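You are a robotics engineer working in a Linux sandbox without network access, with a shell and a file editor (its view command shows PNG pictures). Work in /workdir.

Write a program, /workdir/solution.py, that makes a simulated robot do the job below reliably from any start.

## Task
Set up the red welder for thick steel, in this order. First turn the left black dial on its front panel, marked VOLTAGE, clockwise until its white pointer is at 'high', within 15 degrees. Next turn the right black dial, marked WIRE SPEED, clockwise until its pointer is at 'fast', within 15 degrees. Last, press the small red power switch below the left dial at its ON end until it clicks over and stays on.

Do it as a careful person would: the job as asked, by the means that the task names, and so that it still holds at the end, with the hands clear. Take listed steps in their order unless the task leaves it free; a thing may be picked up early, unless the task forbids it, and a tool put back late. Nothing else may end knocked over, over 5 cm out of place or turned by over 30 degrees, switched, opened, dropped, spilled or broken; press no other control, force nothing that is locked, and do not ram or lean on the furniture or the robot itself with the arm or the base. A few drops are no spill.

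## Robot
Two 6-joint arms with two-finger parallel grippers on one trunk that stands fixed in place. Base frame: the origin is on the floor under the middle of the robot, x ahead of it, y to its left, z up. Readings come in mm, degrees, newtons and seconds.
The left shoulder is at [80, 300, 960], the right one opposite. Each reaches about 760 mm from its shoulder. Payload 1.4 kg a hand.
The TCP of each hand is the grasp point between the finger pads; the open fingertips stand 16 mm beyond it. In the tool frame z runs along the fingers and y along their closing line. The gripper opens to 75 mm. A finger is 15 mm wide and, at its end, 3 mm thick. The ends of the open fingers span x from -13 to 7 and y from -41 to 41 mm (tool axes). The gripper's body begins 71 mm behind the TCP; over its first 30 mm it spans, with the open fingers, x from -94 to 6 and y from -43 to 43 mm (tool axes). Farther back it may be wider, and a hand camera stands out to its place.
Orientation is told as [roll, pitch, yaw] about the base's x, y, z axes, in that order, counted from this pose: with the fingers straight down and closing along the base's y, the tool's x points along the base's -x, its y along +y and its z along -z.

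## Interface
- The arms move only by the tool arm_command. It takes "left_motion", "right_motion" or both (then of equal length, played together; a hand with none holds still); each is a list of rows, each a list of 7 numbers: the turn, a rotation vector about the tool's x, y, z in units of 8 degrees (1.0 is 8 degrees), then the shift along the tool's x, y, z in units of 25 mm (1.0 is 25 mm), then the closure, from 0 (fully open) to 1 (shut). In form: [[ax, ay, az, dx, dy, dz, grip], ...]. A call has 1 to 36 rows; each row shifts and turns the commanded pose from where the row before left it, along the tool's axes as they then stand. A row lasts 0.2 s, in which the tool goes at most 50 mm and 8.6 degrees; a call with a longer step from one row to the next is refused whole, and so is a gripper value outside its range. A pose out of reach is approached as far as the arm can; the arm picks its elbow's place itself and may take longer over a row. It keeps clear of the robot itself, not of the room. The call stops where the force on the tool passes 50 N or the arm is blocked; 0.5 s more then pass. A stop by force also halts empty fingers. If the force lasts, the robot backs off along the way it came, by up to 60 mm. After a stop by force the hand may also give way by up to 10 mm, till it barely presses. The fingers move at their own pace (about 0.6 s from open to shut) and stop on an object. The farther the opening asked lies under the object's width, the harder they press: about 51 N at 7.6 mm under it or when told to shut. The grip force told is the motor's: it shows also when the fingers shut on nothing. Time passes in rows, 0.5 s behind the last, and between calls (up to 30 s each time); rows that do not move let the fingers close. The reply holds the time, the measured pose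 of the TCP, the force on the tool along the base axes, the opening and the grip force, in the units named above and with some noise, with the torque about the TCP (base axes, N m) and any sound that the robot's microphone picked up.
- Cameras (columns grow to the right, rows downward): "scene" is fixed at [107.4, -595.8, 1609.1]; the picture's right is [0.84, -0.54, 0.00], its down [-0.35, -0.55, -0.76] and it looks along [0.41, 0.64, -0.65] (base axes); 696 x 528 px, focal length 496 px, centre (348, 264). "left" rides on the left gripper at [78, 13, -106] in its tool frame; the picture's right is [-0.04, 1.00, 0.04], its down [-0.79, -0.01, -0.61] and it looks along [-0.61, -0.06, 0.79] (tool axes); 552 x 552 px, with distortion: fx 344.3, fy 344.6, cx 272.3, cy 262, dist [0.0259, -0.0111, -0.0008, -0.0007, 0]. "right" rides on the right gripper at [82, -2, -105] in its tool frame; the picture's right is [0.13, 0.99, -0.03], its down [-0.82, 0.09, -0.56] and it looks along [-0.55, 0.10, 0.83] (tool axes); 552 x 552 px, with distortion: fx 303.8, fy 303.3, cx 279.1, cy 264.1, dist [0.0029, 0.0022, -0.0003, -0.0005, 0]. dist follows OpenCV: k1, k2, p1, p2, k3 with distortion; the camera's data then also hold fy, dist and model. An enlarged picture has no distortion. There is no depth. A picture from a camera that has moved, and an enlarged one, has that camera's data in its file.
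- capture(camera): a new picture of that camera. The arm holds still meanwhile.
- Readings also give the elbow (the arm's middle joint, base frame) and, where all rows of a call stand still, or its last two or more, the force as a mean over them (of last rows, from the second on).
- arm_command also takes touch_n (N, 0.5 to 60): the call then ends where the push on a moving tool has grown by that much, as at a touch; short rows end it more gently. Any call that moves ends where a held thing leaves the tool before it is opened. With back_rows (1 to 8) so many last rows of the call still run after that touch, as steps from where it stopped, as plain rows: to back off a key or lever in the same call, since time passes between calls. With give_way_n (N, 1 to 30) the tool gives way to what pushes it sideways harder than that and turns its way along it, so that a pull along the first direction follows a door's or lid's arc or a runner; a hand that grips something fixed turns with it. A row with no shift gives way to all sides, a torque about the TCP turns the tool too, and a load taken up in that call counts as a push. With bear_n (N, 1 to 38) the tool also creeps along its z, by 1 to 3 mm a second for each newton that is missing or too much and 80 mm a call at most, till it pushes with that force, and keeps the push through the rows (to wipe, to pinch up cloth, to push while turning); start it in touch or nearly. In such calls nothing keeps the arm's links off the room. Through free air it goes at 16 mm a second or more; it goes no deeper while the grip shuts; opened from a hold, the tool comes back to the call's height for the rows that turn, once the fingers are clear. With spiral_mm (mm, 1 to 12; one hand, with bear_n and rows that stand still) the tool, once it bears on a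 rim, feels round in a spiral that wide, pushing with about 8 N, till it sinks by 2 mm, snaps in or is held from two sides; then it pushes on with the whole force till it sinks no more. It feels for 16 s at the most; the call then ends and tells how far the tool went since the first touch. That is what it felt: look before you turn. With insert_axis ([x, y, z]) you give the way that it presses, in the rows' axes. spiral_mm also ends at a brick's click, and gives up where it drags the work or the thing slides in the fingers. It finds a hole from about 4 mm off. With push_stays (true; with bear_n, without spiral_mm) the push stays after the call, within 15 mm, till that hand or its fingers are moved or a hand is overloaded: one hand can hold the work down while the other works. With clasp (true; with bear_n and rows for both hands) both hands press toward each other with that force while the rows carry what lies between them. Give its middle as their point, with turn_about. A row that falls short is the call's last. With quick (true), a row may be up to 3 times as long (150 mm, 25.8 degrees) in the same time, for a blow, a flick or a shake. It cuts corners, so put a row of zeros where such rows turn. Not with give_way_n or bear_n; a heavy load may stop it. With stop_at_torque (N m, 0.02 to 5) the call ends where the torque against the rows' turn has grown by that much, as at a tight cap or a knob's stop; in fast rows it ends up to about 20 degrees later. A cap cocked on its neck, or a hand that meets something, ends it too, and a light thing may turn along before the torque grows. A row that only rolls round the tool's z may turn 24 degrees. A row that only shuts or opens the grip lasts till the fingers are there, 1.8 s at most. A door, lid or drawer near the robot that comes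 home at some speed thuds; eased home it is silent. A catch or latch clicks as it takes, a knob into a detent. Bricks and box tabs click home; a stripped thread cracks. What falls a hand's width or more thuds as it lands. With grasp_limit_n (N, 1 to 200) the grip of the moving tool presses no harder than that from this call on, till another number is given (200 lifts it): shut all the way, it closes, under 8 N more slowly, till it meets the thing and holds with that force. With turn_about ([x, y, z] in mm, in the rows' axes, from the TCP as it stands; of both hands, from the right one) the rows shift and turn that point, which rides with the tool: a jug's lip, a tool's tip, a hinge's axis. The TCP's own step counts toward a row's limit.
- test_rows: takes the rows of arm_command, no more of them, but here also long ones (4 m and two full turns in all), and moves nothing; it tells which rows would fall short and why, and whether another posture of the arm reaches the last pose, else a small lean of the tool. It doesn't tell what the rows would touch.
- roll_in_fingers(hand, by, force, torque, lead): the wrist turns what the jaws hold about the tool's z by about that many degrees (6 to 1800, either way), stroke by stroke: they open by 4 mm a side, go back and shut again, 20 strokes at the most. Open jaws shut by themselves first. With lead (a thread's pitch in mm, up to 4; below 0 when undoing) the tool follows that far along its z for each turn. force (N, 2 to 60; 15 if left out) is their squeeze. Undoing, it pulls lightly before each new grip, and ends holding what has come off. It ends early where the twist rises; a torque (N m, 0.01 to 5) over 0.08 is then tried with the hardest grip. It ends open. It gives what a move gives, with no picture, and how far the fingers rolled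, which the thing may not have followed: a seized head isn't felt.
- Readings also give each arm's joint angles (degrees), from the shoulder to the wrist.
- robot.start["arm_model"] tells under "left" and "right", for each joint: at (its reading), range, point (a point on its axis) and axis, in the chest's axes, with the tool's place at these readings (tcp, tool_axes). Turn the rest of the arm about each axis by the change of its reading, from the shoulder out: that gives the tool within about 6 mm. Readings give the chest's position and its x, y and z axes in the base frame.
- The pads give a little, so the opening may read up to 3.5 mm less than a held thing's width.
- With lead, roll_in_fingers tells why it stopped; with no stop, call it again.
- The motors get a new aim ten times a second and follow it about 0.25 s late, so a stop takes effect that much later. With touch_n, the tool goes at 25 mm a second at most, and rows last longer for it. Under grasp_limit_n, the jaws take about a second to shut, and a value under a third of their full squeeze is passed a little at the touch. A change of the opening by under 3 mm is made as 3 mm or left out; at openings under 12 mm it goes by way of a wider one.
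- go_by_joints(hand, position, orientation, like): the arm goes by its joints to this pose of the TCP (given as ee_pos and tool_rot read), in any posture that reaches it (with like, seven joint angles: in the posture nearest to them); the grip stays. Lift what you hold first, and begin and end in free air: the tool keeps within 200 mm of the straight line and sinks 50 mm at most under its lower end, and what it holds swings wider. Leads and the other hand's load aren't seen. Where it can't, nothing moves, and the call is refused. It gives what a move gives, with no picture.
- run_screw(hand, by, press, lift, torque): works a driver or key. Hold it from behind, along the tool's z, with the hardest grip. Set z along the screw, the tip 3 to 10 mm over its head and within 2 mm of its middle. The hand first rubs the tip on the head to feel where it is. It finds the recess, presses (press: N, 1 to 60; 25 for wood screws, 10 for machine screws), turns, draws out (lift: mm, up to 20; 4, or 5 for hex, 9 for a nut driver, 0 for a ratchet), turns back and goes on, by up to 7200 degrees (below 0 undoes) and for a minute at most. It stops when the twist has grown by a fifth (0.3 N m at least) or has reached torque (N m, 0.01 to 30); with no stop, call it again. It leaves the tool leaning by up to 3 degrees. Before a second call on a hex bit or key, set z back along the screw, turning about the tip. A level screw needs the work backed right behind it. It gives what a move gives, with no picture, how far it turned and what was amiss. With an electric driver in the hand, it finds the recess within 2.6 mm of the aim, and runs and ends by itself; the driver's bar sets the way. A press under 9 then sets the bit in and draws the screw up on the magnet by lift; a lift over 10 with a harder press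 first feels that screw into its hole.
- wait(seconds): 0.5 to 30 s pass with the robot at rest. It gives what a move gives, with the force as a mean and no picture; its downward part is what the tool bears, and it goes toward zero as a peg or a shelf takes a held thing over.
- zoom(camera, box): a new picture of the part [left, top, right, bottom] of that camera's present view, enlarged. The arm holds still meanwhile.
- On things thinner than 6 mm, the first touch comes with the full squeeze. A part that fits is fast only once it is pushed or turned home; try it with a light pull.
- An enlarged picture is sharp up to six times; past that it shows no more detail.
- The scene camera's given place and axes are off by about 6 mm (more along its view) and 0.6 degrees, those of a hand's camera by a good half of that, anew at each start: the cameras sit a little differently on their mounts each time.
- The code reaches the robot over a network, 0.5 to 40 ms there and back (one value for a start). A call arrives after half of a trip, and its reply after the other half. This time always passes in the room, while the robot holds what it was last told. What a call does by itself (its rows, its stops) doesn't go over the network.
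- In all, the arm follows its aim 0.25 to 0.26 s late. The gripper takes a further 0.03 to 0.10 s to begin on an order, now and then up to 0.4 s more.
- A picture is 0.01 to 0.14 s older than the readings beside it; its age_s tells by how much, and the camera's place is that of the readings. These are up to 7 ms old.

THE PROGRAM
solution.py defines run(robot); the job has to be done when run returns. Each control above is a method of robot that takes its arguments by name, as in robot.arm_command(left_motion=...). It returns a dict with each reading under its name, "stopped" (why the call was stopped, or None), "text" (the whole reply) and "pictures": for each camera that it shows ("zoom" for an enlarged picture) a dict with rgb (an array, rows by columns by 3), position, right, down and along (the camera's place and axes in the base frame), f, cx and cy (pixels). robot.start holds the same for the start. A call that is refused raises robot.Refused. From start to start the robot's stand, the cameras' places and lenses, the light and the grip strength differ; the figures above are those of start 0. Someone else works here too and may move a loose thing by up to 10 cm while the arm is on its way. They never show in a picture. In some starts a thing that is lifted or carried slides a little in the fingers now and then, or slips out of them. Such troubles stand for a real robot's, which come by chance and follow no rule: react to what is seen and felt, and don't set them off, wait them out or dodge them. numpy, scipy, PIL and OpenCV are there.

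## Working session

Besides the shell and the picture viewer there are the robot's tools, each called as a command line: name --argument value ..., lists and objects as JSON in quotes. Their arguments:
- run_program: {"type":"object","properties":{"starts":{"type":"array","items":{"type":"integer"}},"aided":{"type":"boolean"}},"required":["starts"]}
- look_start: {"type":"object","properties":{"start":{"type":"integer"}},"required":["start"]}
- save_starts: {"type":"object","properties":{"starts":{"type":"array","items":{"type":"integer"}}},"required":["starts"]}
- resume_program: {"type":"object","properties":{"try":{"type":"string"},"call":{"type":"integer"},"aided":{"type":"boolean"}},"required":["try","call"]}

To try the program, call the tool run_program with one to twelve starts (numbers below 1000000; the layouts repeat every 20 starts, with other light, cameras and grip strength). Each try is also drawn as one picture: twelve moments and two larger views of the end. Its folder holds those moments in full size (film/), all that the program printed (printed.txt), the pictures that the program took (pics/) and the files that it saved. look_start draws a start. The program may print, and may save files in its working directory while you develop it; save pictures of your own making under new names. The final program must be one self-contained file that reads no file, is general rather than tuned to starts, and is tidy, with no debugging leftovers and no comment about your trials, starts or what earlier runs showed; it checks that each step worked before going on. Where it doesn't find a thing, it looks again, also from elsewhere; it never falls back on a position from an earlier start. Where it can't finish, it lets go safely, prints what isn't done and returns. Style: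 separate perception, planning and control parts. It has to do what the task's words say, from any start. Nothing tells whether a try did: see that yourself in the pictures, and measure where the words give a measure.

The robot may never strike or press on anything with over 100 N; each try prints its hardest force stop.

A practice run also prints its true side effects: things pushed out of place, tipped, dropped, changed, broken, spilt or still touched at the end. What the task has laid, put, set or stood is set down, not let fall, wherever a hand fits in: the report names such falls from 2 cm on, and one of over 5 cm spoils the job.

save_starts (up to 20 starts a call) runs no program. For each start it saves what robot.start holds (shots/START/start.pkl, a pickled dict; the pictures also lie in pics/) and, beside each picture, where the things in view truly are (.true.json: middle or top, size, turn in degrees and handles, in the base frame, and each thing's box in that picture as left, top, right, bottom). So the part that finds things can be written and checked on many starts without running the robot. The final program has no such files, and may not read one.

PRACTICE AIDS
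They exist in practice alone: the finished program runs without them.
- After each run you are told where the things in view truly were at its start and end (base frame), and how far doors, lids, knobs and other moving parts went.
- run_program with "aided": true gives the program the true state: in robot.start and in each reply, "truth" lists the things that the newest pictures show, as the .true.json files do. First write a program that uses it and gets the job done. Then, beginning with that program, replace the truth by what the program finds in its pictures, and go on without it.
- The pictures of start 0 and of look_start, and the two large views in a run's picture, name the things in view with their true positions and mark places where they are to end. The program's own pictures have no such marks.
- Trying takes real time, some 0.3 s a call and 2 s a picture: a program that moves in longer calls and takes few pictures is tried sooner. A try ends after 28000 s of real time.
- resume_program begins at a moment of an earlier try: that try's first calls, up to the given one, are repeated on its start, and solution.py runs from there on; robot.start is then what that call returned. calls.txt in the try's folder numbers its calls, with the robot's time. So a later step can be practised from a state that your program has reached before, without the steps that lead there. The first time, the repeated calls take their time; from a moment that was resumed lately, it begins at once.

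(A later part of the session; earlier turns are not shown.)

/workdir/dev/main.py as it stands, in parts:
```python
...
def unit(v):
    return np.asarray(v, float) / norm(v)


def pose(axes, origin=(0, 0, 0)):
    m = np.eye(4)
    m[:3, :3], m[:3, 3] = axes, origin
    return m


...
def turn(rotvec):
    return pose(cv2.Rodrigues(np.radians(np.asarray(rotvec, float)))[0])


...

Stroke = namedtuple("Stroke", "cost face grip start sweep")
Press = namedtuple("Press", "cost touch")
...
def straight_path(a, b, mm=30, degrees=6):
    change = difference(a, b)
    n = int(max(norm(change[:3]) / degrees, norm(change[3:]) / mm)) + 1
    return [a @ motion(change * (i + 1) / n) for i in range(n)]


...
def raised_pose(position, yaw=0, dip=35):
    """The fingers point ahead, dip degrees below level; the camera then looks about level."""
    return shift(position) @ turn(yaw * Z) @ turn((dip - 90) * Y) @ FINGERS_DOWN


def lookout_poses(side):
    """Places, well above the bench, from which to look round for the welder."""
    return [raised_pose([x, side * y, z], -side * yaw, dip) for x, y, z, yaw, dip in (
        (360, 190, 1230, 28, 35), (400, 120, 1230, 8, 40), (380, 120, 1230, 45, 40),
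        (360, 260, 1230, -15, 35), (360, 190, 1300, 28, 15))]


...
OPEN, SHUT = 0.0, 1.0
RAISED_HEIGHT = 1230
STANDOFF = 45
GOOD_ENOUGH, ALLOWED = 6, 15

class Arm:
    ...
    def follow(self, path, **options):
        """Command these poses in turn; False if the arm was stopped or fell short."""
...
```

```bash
    """Moves one hand, and keeps track of where it is against the panel."""

    def __init__(self, robot, hand):
        self.robot, self.hand = robot, hand
        self.side = 1 if hand == "left" else -1
        self.reply = robot.start
        self.command = self.read_pose()
        self.grip = OPEN
        self.kinematics = Kinematics(robot.start, hand)
        mount = inv(self.command) @ View(robot.start["pictures"][hand]).pose
        self.calibration = Calibration(self.kinematics, mount)
        self.planner = Planner(self.kinematics, self.calibration)
        self.correction = np.zeros(3)      # what the latest picture adds to the calibration
        self.surveyed = False

    def reading(self, name):
        return np.array(self.reply[f"{self.hand}_{name}"])

    def read_pose(self):
        axes = Rotation.from_euler("xyz", self.reading("tool_rot"), degrees=True).as_matrix()
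        return pose(axes, self.reading("ee_pos")) @ FINGERS_DOWN

    def readings(self):
        return self.read_pose(), self.reading("joint angles")[Kinematics.JOINTS]

    def where(self):
        """The tool's true pose in the panel frame."""
        tool = self.calibration.true_pose(*self.readings())
        return shift(self.correction) @ inv(self.calibration.panel) @ tool

    def command_for(self, target):
        return self.kinematics.forward(self.planner.joints(shift(-self.correction) @ target))

    def follow(self, path, **options):
        """Command these poses in turn; False if the arm was stopped or fell short."""
        for i in range(0, len(path), 36):
            rows = []
            for step in path[i:i + 36]:
                change = difference(self.command, step) / np.repeat([8, 25], 3)
                rows.append([*change.tolist(), self.grip])
                self.command = step
            self.reply = self.robot.arm_command(**{f"{self.hand}_motion": rows}, **options)
            if self.reply["stopped"] or "out of reach" in self.reply["text"]:
                self.command = self.read_pose()
                return False
        return True

    def set_grip(self, grip):
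        self.grip = grip
        self.follow([self.command] * 3)

    def travel(self, command):
        """Go through free air to a pose in the base frame."""
        if not self.follow(joint_path(self.kinematics, self.command, command)):
            if self.reply["stopped"]:
                raise Trouble(f"the {self.hand} arm was stopped: {self.reply['stopped']}")

    def go(self, target):
        """Go through free air to a pose in the panel frame."""
        self.travel(self.command_for(target))

    def slide(self, target, mm=8, **options):
        """Go straight to a pose in the panel frame, making up for the arm's present lag."""
        lag = self.command @ inv(self.read_pose())
        return self.follow(straight_path(self.command, lag @ self.command_for(target), mm),
                           **options)

    def settle(self, target, tolerance=1.2):
        """Close in on a pose in the panel frame; gives the distance that is left."""
        for _ in range(7):
            moved = self.slide(target)
            error = norm(apply(self.where(), FINGERTIP) - apply(target, FINGERTIP))
            if error < tolerance or not moved:
                break
        return error

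    def relax(self):
        """Stop pushing on what the hand touches."""
        self.follow(straight_path(self.command, self.read_pose(), 8))

    def rise(self):
        """Lift the hand straight up from where it starts, till its camera looks ahead."""
        target = raised_pose([*self.command[:2, 3], RAISED_HEIGHT])
        if not self.follow(straight_path(self.command, target, 20)) and self.reply["stopped"]:
            raise Trouble(f"the {self.hand} arm was stopped: {self.reply['stopped']}")

    def withdraw(self):
        """Draw the fingers straight back until they are clear of the controls."""
        here = self.where()
        missing = apply(here, FINGERTIP)[2] + DIAL_HEIGHT + STANDOFF - 10
        if missing > 0:
            goal = self.command_for(backed_off(here, missing))
            self.follow(straight_path(self.command, goal, 8))

    def park(self):
        self.withdraw()
        self.grip = OPEN
        self.go(backed_off(self.where(), 90))
        self.travel(raised_pose([330, self.side * 300, RAISED_HEIGHT]))

    def look(self):
        """Take a picture and learn from it; gives the panel as sighted, or None."""
        view = View(self.robot.capture(camera=self.hand)["pictures"][self.hand])
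        sighting = None
        if self.calibration.panel is not None:
            sighting = lock_on(view, self.calibration.expected_panel(*self.readings()))
        sighting = sighting or search_panel(view)
        if sighting:
            self.calibration.add(*self.readings(), sighting)
            self.correction = np.zeros(3)
            if norm(sighting.panel[:3, 3]) < 280:
                seen = self.calibration.seen_tool(sighting)
                self.correction = seen[:3, 3] - self.where()[:3, 3]
        return sighting


class Job:
    """The steps of the task, each checked by sight before the next begins."""

    def __init__(self, robot):
        self.arms = [Arm(robot, "left"), Arm(robot, "right")]
        self.active = None

    def find_welder(self):
        for arm in self.arms:
            arm.rise()
        for arm in self.arms:
            if self.spot(arm):
                self.employ(arm)
                for other in self.arms:
                    other.calibration.panel = arm.calibration.panel
                    other.calibration.scale = arm.calibration.scale
                return
        raise Trouble("the welder's panel was not found")

    @staticmethod
    def spot(arm):
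        """Look round from afar until the panel is in view."""
        home = arm.command
        for lookout in lookout_poses(arm.side):
            arm.travel(lookout)
            if arm.look():
                return True
        arm.travel(home)
        return False

    @staticmethod
    def survey(arm):
        """Calibrate the arm by looking at the panel with the wrist in various postures."""
        side = arm.side
        for x, y, distance, yaw, dip, roll in (
                (-40, -30, 230, 18, 22, 0), (0, -20, 190, -5, 15, 55), (-20, -20, 150, 25, 5, 50),
                (0, -20, 150, 20, 25, -55), (-20, 0, 120, -5, 0, -50), (-20, 10, 100, 5, 5, 0)):
            target = arm.planner.viewpoint(side * x, y, distance, side * yaw, dip, side * roll)
            if target is not None:
                arm.go(target)
                arm.look()
        if len(arm.calibration.records) < 5:
            raise Trouble(f"the {arm.hand} camera does not see the panel well enough")
        arm.surveyed = True

    def employ(self, arm):
        """Let this arm, calibrated, be the one that works at the panel."""
        if self.active not in (None, arm):
            self.active.park()
        self.active = arm
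        if not arm.surveyed:
            if not arm.calibration.records and not self.spot(arm):
                raise Trouble(f"the {arm.hand} camera does not find the panel")
            self.survey(arm)

    def choose_arm(self, plan):
        """Employ the arm whose plan is the easiest, favouring the one already at work."""
        plans = [(plan(arm.planner), arm) for arm in self.arms]
        costs = [(p.cost + 0.5 * (arm is not self.active), arm) for p, arm in plans if p]
        if not costs:
            raise Trouble("it is out of both arms' reach")
        self.employ(min(costs, key=lambda c: c[0])[1])
        return self.active

    def missing_turn(self, dial):
        """How far clockwise the dial has still to go, seen from here or from elsewhere."""
        arm = self.active
        x = dial.centre[0] / 2
        for viewpoint in (None, (x, 0, 120, 10 * arm.side, 15, 0), (x, -30, 170, 0, 25, 0),
                          (x, -20, 140, 20 * arm.side, 5, -30 * arm.side)):
            if viewpoint:
                target = arm.planner.viewpoint(*viewpoint)
                if target is None:
                    continue
                arm.go(target)
            sighting = arm.look()
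            angle = pointer_angle(sighting, dial) if sighting else None
            if angle is not None:
                return mark_angle(dial) - angle
        raise Trouble(f"the pointer of {dial.name} cannot be seen")

    def set_dial(self, dial):
        missing = self.missing_turn(dial)
        if abs(missing) > GOOD_ENOUGH:
            self.choose_arm(lambda planner: planner.stroke(dial, missing))
        for _ in range(10):
            if abs(missing) <= GOOD_ENOUGH:
                return
            stroke = self.active.planner.stroke(dial, missing)
            if stroke is None:
                break
            self.turn_dial(stroke)
            missing = self.missing_turn(dial)
        if abs(missing) > ALLOWED - 4:
            raise Trouble(f"{dial.name} is still {missing:.0f} degrees from '{dial.mark}'")

    def turn_dial(self, stroke):
        """Grip the dial, turn it about its own axis, let go and draw back."""
        arm = self.active

        def at(roll):
            return stroke.face @ turn(roll * Z) @ stroke.grip

        def roll_now():
            return difference(stroke.face, arm.where() @ inv(stroke.grip))[2]

        def roll_on(first, last):
            rolls = np.linspace(first, last, int(abs(last - first) / 5) + 2)
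            path = [arm.command_for(at(roll)) for roll in rolls]
            return arm.follow(straight_path(arm.command, path[0], 8) + path[1:],
                              stop_at_torque=0.8)

        arm.go(backed_off(at(stroke.start), STANDOFF))
        arm.look()
        arm.slide(backed_off(at(stroke.start), 10))
        if arm.settle(at(stroke.start)) < 4:
            arm.set_grip(SHUT)
            if abs(arm.reading("opening") - 2 * DIAL_RADIUS * arm.calibration.scale) < 7:
                gripped, end = roll_now(), stroke.start + stroke.sweep
                if roll_on(stroke.start, end):
                    lag = stroke.sweep - (roll_now() - gripped)
                    if abs(lag) > 2:
                        roll_on(end, end + np.clip(lag, -6, 6))
                arm.relax()
            arm.set_grip(OPEN)
        arm.withdraw()

    def switch_on(self):
        arm = self.choose_arm(Planner.press)
        touch = arm.planner.press().touch
        arm.grip = SHUT
        arm.go(backed_off(touch, 90))
        arm.look()
        arm.go(backed_off(touch, 40))
        arm.look()
        arm.settle(backed_off(touch, 18))
        arm.look()
        arm.settle(backed_off(touch, 6))
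        for depth in range(8):
            arm.follow([shift(arm.calibration.panel[:3, 2] * 2) @ arm.command])
            if "click" in arm.reply["text"]:
                break
        arm.robot.capture(camera=arm.hand)
        arm.withdraw()
        arm.look()
        arm.go(backed_off(touch, 90))
        arm.look()

    def let_go(self):
        if self.active:
            self.active.park()


def run(robot):
    job = Job(robot)
    try:
        job.find_welder()
        for dial in DIALS:
            job.set_dial(dial)
        job.switch_on()
    except Trouble as trouble:
        print("Not done:", trouble)
    job.let_go()
EOF
cat > dev/wrap.py <<'EOF'


# ---- development wrapper
import pickle, sys, time, traceback
_run = run
_LINES = []; _PICS = []; _ARMS = {}
np.set_printoptions(precision=1, suppress=True, linewidth=250)
def _log(*a): _LINES.append(' '.join(str(x) for x in a))
def _truth(r):
    return {x['name'].split()[0][:4]: x['now'] for x in r.get('truth', []) or [] if x['name'] in ('voltage dial', 'wire speed dial', 'welder power switch')}
class _Robot:
    def __init__(s, r): s.r = r; s.start = r.start; s.Refused = r.Refused; s.n = 0
    def __getattr__(s, name):
        f = getattr(s.r, name)
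        def g(**kw):
            r = f(**kw); s.n += 1
            who = '/'.join(x.name for x in traceback.extract_stack()[-5:-1] if x.name not in ('follow', 'run', '_look'))
            if name == 'arm_command':
                h = 'left' if 'left_motion' in kw else 'right'; a = _ARMS[h]; a.reply = r
                tip = apply(a.where(), FINGERTIP) / a.calibration.scale if a.calibration.panel is not None else None
                extra = {k: v for k, v in r.items() if not k.startswith(('left_', 'right_', 'chest')) and k not in ('t', 'text', 'pictures', 'truth') and 'allow' not in k and v is not None}
                _log(s.n, r['t'], who, h[0], 'tip', tip, 'lag', a.command[:3, 3] - r[h + '_ee_pos'], '%.1f' % difference(a.read_pose(), a.command)[2], 'F', r[h + '_contact_force'], 'Mx', r[h + '_wrist_torque'][0], 'op', r[h + '_opening'], r[h + '_gripper_force'], 'el', r[h + '_joint angles'][3], extra or '')
                _PICS.append(dict(kind='move', n=s.n, hand=h, who=who, rows=kw[h + '_motion'], cmd=a.command, reply={k: v for k, v in r.items() if k != 'pictures'}))
            elif name in ('capture', 'zoom'):
                s.truth = _truth(r)
            else: _log(s.n, name, r['text'][:200])
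            return r
        return g
_init = Arm.__init__
def _i(s, robot, hand): _init(s, robot, hand); _ARMS[hand] = s
Arm.__init__ = _i
_olook = Arm.look
def _look(s, *a, **k):
    t = time.process_time(); r = _olook(s, *a, **k); c = s.calibration
    f = lambda v: None if v is None else round(float(v), 1)
    _log(s.robot.n, ' LOOK', s.hand[0], r and len(r.matches), 's %.3f' % c.scale, 'dq', c.offsets, 'mnt', c.mount[:3, 3] - c.given_mount[:3, 3], 'corr', s.correction, 'ptr', r and [f(pointer_angle(r, d)) for d in DIALS], r and 'rocker_angle' in globals() and f(rocker_angle(r)), s.robot.truth or '', 'cpu %.1f' % (time.process_time() - t))
    _PICS.append(dict(kind='look', n=s.robot.n, hand=s.hand, panel=r and r.panel, nm=r and len(r.matches), mount=c.mount, scale=c.scale, base=c.panel, offsets=c.offsets, truth=s.robot.truth, readings=s.readings(), opening=s.reading('opening')))
    return r
Arm.look = _look
_ostroke = Planner.stroke
def _stroke(s, dial, angle, *a, **k):
    r = _ostroke(s, dial, angle, *a, **k)
    _log('   PLAN', 'r' if s.kinematics.sense > 0 else 'l', dial.name, '%.1f' % angle, r and 'cost %.2f start %.0f sweep %.0f lean %.0f depth %.1f' % (r.cost, r.start, r.sweep, difference(np.eye(4), r.grip)[1], apply(r.grip, TIP_CORNERS)[:, 2].max()))
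    return r
Planner.stroke = _stroke
_opress = Planner.press
def _press(s, *a, **k):
    r = _opress(s, *a, **k)
    _log('   PLAN press', 'r' if s.kinematics.sense > 0 else 'l', r and ('%.2f' % r.cost, difference(FACING_PANEL, r.touch)[:3]))
    return r
Planner.press = _press
def run(robot):
    try: _run(_Robot(robot))
    finally:
        open('log.txt', 'w').write('\n'.join(_LINES) + '\n'); pickle.dump(_PICS, open('log.pkl', 'wb'))
EOF
cat dev/main.py dev/wrap.py > solution.py
cat > dev/t12.py <<'EOF'
import sys,pickle,json,time
sys.path.insert(0,'dev')
from main import *
np.set_printoptions(precision=1,suppress=True,linewidth=200)
class R: pass
def arms(i):
    r=R();r.start=pickle.load(open(f'shots/{i}/start.pkl','rb'))
    d={x['name']:x for x in json.load(open(f'shots/{i}/pics/000_scene.true.json'))['things']}
    v,w=np.array(d['voltage dial']['pivot']),np.array(d['wire speed dial']['pivot'])
    x=unit(w-v);n=np.cross(Z,x);A=[]
    for h in('left','right'):
        a=Arm(r,h);a.calibration.panel=pose(np.column_stack([x,-Z,n]),(v+w)/2-2*n);a.calibration.scale=norm(w-v)/110;A.append(a)
    return A,d
if __name__=='__main__':
  for i in list(range(20))+[33]:
    A,d=arms(i)
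    for a in A:
        k=a.kinematics
        P=straight_path(a.command,raised_pose([*a.command[:2,3],RAISED_HEIGHT]),20)
        o=f'{i:2d} {a.hand[0]} rise m {min(k.margin(k.inverse(p)) for p in P):5.1f} b {min(k.elbow_bend(k.inverse(p)) for p in P):3.0f}'
        for dial,ang in zip(DIALS,(120,77)):
            r=a.planner.stroke(dial,ang)
            o+=' | '+('c %5.2f st %4.0f sw %3.0f ln %3.0f d %4.1f' % (r.cost, r.start, r.sweep, difference(np.eye(4), r.grip)[1], apply(r.grip, TIP_CORNERS)[:, 2].max()) if r else ' '*36)
        p=a.planner.press()
        print(o,'|',p and '%.2f'%p.cost,p and difference(FACING_PANEL,p.touch)[:3])
  print([(round(k.margin(k.inverse(p))),round(k.elbow_bend(k.inverse(p)))) for p in lookout_poses(-1)])
EOF
time python3 dev/t12.py
```

```text
 0 l rise m  20.6 b  51 | c  1.51 st  -95 sw 120 ln -10 d 14.4 | c  3.68 st   22 sw  77 ln -20 d 14.4 | 0.02 [-0. 10.  0.]
 0 r rise m  14.5 b  60 | c  2.03 st  -90 sw 120 ln -15 d 14.4 | c  1.06 st  -34 sw  77 ln  -5 d 14.4 | 1.30 [ 0.  0. 30.]
 1 l rise m  14.1 b  60 | c  1.31 st  -85 sw 120 ln  -5 d 15.7 | c  1.25 st  -38 sw  77 ln -10 d 15.7 | 0.02 [-0. 10.  0.]
 1 r rise m  16.6 b  47 | c 12.70 st  -75 sw  30 ln -40 d 12.0 | c  1.57 st  -28 sw  77 ln -15 d 15.7 | 4.24 [-11.8   2.3  75.2]
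 2 l rise m  20.8 b  50 | c  1.51 st  -95 sw 120 ln -10 d 13.9 | c  5.81 st -109 sw  38 ln  10 d 13.9 | 0.22 [-0.  5. -0.]
 2 r rise m  12.9 b  16 | c  1.45 st  -90 sw 120 ln -10 d 13.9 | c  1.12 st  -28 sw  77 ln  -5 d 13.9 | 0.02 [-0. 10.  0.]
 3 l rise m  20.7 b  50 | c  1.45 st  -90 sw 120 ln -10 d 13.8 | c  2.80 st  -28 sw  77 ln -15 d 13.8 | 0.02 [-0. 10.  0.]
 3 r rise m  14.6 b  60 | c  1.96 st  -80 sw 120 ln -10 d 13.8 | c  1.20 st  -28 sw  77 ln  -5 d 13.8 | 1.03 [-9.3  6.3 14.5]
 4 l rise m  20.7 b  50 | c  1.45 st  -90 sw 120 ln -10 d 13.8 | c  1.99 st  -38 sw  77 ln -10 d 13.8 | 0.02 [-0. 10.  0.]
 4 r rise m  14.5 b  60 | c  2.30 st  -85 sw 120 ln -15 d 13.8 | c  1.16 st  -28 sw  77 ln  -5 d 13.8 | 1.39 [ 2.   4.7 45. ]
 5 l rise m  14.3 b  60 | c 12.08 st   25 sw  30 ln -30 d 12.0 |                                      | 3.91 [  0.   0. -90.]
 5 r rise m   9.9 b  57 |                                      | c  2.61 st  -34 sw  77 ln -15 d 15.8 | 6.05 [-11.8   3.9  90.1]
 6 l rise m -14.2 b  42 | c  1.31 st  -85 sw 120 ln  -5 d 15.8 | c  1.42 st  -34 sw  77 ln -15 d 15.8 | 0.02 [-0. 10.  0.]
 6 r rise m  16.7 b  47 | c  5.87 st  -80 sw  60 ln -30 d 15.8 | c  1.20 st  -28 sw  77 ln -10 d 15.8 | 1.94 [-5.3 10.8 74.3]
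 7 l rise m  20.7 b  50 | c  1.45 st  -90 sw 120 ln -10 d 14.2 | c  3.66 st   22 sw  77 ln -20 d 14.2 | 0.02 [-0. 10.  0.]
 7 r rise m  16.6 b  47 | c  1.39 st  -85 sw 120 ln -10 d 14.2 | c  1.12 st  -28 sw  77 ln  -5 d 14.2 | 0.25 [-0.  5. -0.]
 8 l rise m  14.4 b  60 | c  3.11 st  -30 sw  60 ln -15 d 15.9 |                                      | 1.12 [  0.   0. -30.]
 8 r rise m  16.5 b  47 |                                      | c  2.92 st  -34 sw  77 ln -15 d 15.9 | 7.51 [-15.1  -2.   75.5]
 9 l rise m  20.7 b  50 | c  1.51 st  -95 sw 120 ln -10 d 14.4 | c  6.42 st   51 sw  38 ln -30 d 14.4 | 0.24 [-0.  5. -0.]
 9 r rise m  11.9 b  13 | c  1.39 st  -85 sw 120 ln -10 d 14.4 | c  1.19 st  -24 sw  77 ln  -5 d 14.4 | 0.02 [-0. 10.  0.]
10 l rise m  20.6 b  51 | c  3.80 st  -85 sw 120 ln -15 d 13.9 |                                      | 1.93 [10.  0.  0.]
10 r rise m  14.7 b  60 | c  1.39 st  -85 sw 120 ln -10 d 13.9 | c  1.17 st  -28 sw  77 ln  -5 d 13.9 | 0.02 [-0. 10.  0.]
11 l rise m  20.7 b  51 | c  3.52 st  -30 sw  60 ln -15 d 15.3 |                                      | 1.42 [  0.   0. -30.]
11 r rise m  16.4 b  47 | c  6.86 st  -85 sw  60 ln -30 d 15.3 | c  1.33 st  -28 sw  77 ln -10 d 15.3 | 2.95 [-8.5  6.5 74.8]
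12 l rise m  14.4 b  60 | c  1.32 st  -85 sw 120 ln  -5 d 15.5 | c  1.79 st  -28 sw  77 ln -15 d 15.5 | 0.06 [-0. 10.  0.]
12 r rise m  14.5 b  60 |                                      | c  2.78 st  -34 sw  77 ln -15 d 15.5 | None None
13 l rise m  20.7 b  51 | c  1.51 st  -95 sw 120 ln -10 d 13.7 | c  2.40 st  -38 sw  77 ln -10 d 13.7 | 0.02 [-0. 10.  0.]
13 r rise m  15.2 b  20 | c  1.45 st  -90 sw 120 ln -10 d 13.7 | c  1.27 st  -24 sw  77 ln -10 d 13.7 | 0.02 [-0. 10.  0.]
14 l rise m  20.7 b  50 | c  1.51 st  -95 sw 120 ln -10 d 13.9 | c  1.06 st  -34 sw  77 ln  -5 d 13.9 | 0.02 [-0. 10.  0.]
14 r rise m  14.6 b  60 | c  1.39 st  -85 sw 120 ln -10 d 13.9 | c  1.12 st  -28 sw  77 ln  -5 d 13.9 | 0.02 [-0. 10.  0.]
15 l rise m -14.1 b  42 | c  1.31 st  -85 sw 120 ln  -5 d 15.9 | c  3.09 st    2 sw  77 ln -20 d 15.9 | 0.02 [-0. 10.  0.]
15 r rise m  14.3 b  60 |                                      | c  4.36 st  -44 sw  77 ln -20 d 12.0 | None None
16 l rise m  20.7 b  50 | c  1.51 st  -95 sw 120 ln -10 d 13.9 | c  1.16 st  -38 sw  77 ln -10 d 13.9 | 0.02 [-0. 10.  0.]
16 r rise m  14.3 b  60 | c  1.74 st  -85 sw 120 ln -10 d 13.9 | c  1.12 st  -28 sw  77 ln  -5 d 13.9 | 0.99 [ 1.3  4.9 30. ]
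17 l rise m  14.5 b  60 | c  1.32 st  -85 sw 120 ln  -5 d 15.4 | c  2.55 st  -28 sw  77 ln -15 d 15.4 | 0.02 [-0. 10.  0.]
17 r rise m  16.7 b  47 | c  1.63 st  -80 sw 120 ln -10 d 15.4 | c  1.06 st  -34 sw  77 ln  -5 d 15.4 | 0.63 [ 1.3  4.9 30. ]
18 l rise m -12.9 b  42 | c  1.64 st  -90 sw 120 ln -10 d 15.9 | c  7.84 st   36 sw  38 ln -35 d 12.0 | 0.44 [-0.  5. -0.]
18 r rise m  16.6 b  47 |                                      | c  2.67 st  -34 sw  77 ln -15 d 15.9 | 5.63 [-11.8   3.9  90.1]
19 l rise m  20.8 b  50 | c  1.45 st  -90 sw 120 ln -10 d 13.9 | c  1.22 st  -28 sw  77 ln -10 d 13.9 | 0.02 [-0. 10.  0.]
19 r rise m  16.6 b  47 | c  1.39 st  -85 sw 120 ln -10 d 13.9 | c  1.23 st  -24 sw  77 ln  -5 d 13.9 | 0.02 [-0. 10.  0.]
33 l rise m   0.8 b  60 | c  1.50 st  -90 sw 120 ln -10 d 13.7 | c  2.42 st  -38 sw  77 ln -10 d 13.7 | 0.02 [-0. 10.  0.]
33 r rise m -14.1 b  42 | c  1.45 st  -90 sw 120 ln -10 d 13.7 | c  1.06 st  -34 sw  77 ln  -5 d 13.7 | 0.02 [-0. 10.  0.]
[(19, 52), (3, 17), (7, 28), (13, 50), (36, 57)]
real	0m14.413s
user	0m14.447s
sys	0m0.072s
```

```bash
cd /workdir && python3 - <<'EOF'
s=open('dev/main.py').read()
s=s.replace('''        target = raised_pose([*self.command[:2, 3], RAISED_HEIGHT])
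        if not self.follow(straight_path(self.command, target, 20)) and self.reply["stopped"]:''','''        if not self.follow(rising_path(self.kinematics, self.command)) and self.reply["stopped"]:''')
s=s.replace('''def lookout_poses(side):''','''def rising_path(kinematics, start):
    """Straight up from where the hand hangs, while the fingers swing up and outward."""
    across = unit(np.cross(start[:3, 3] - kinematics.points[0], Z))
    axes = turn(55 * across) @ start
    return straight_path(start, pose(axes[:3, :3], [*start[:2, 3], RAISED_HEIGHT]), 20)


def lookout_poses(side):''')
s=s.replace("RAISED_HEIGHT = 1230\n","").replace('Stroke = namedtuple','RAISED_HEIGHT = 1230\n\nStroke = namedtuple')
s=s.replace("(400, 120, 1230, 8, 40), (380, 120, 1230, 45, 40)","(380, 150, 1230, 8, 32), (360, 120, 1230, 45, 32)")
open('dev/main.py','w').write(s)
s=open('dev/t12.py').read()
s=s.replace("straight_path(a.command,raised_pose([*a.command[:2,3],RAISED_HEIGHT]),20)","rising_path(k,a.command)")
open('dev/t12.py','w').write(s)
EOF
python3 dev/t12.py | cut -c1-24 | sort -k5 -n | head -8;python3 dev/t12.py | tail -1; cat dev/main.py dev/wrap.py > solution.py
```

```text
[(19, 52), (23, 51), (24
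 6 l rise m   0.8 b  64 
33 l rise m   0.8 b  60 
15 l rise m   0.9 b  65 
33 r rise m   0.9 b  65 
18 l rise m   2.1 b  66 
 1 l rise m  13.3 b  59 
 5 l rise m  13.9 b  60 
[(19, 52), (23, 51), (24, 52), (13, 50), (36, 57)]
```

run_program --starts '[0]' --aided true

```text
start 0: the program ran to its end; ended at 132 s after 89 calls; force stops 0; side effects: none; picture: runs/006_start0/film.png
truly, at the start (base frame, mm): voltage dial middle [698.0, 70.0, 1094.0], turned to -30.0 degrees (shut -90.0, open 90.0); wire speed dial middle [711.0, -36.0, 1094.0], turned to 40.0 degrees (shut -120.0, open 120.0); welder power switch middle [704.0, 75.0, 1002.0], turned to -12.0 degrees (shut -12.0, open 12.0); vice screw bar middle [400.0, -234.0, 901.0], turned to 0.0 degrees (shut 0.0, open 200.0); vice jaw middle [472.0, -225.0, 925.0], slid to 0.0 (shut 0.0, open 78.0); magnetic earth clamp middle [578.0, 280.0, 889.0], turned -83.0 degrees; earth lead middle [427.0, 153.0, 669.0]; short steel tube middle [646.0, 458.0, 915.0], turned -131.0 degrees; short steel tube middle [726.0, 513.0, 915.0], turned -94.0 degrees; white spirit bottle middle [678.0, -171.0, 975.0], turned -20.0 degrees; steel practice plate middle [654.0, 602.0, 859.0], turned -81.0 degrees; sanding block middle [799.0, 381.0, 871.0], turned 26.0 degrees; lid middle [678.0, -171.0, 1085.0], turned -20.0 degrees
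truly, at the end (base frame, mm): voltage dial middle [698.0, 70.0, 1094.0], turned to 89.9 degrees (shut -90.0, open 90.0); wire speed dial middle [711.0, -36.0, 1094.0], turned to 114.7 degrees (shut -120.0, open 120.0); welder power switch middle [704.0, 75.0, 1003.0], turned to 11.9 degrees (shut -12.0, open 12.0); vice screw bar middle [400.0, -234.0, 901.0], turned to 0.0 degrees (shut 0.0, open 200.0); vice jaw middle [472.0, -225.0, 925.0], slid to 0.0 (shut 0.0, open 78.0); lid middle [678.0, -171.0, 1085.0], turned -20.0 degrees; magnetic earth clamp middle [578.0, 280.0, 889.0], turned -83.0 degrees
truly, parts that move: voltage dial turns from -90 (shut) to 90 (open) degrees: -30 at the start, -30.4 to 89.9 on the way, 89.9 at the end; wire speed dial turns from -120 (shut) to 120 (open) degrees: 40 at the start, 40 to 114.7 on the way, 114.7 at the end; welder power switch turns from -12 (shut) to 12 (open) degrees: -12 at the start, -12 to 11.9 on the way, 11.9 at the end; vice screw bar turns from 0 (shut) to 200 (open) degrees: 0 at the start, 0 to 0 on the way, 0 at the end; vice jaw slides from 0 (shut) to 78 (open) mm: 0 at the start, 0 to 0 on the way, 0 at the end; wire spool door turns from 0 (shut) to 90 (open) degrees: 0 at the start, 0 to 0 on the way, 0 at the end; gas valve turns from 0 (shut) to 180 (open) degrees: 0 at the start, 0 to 0 on the way, 0 at the end
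```

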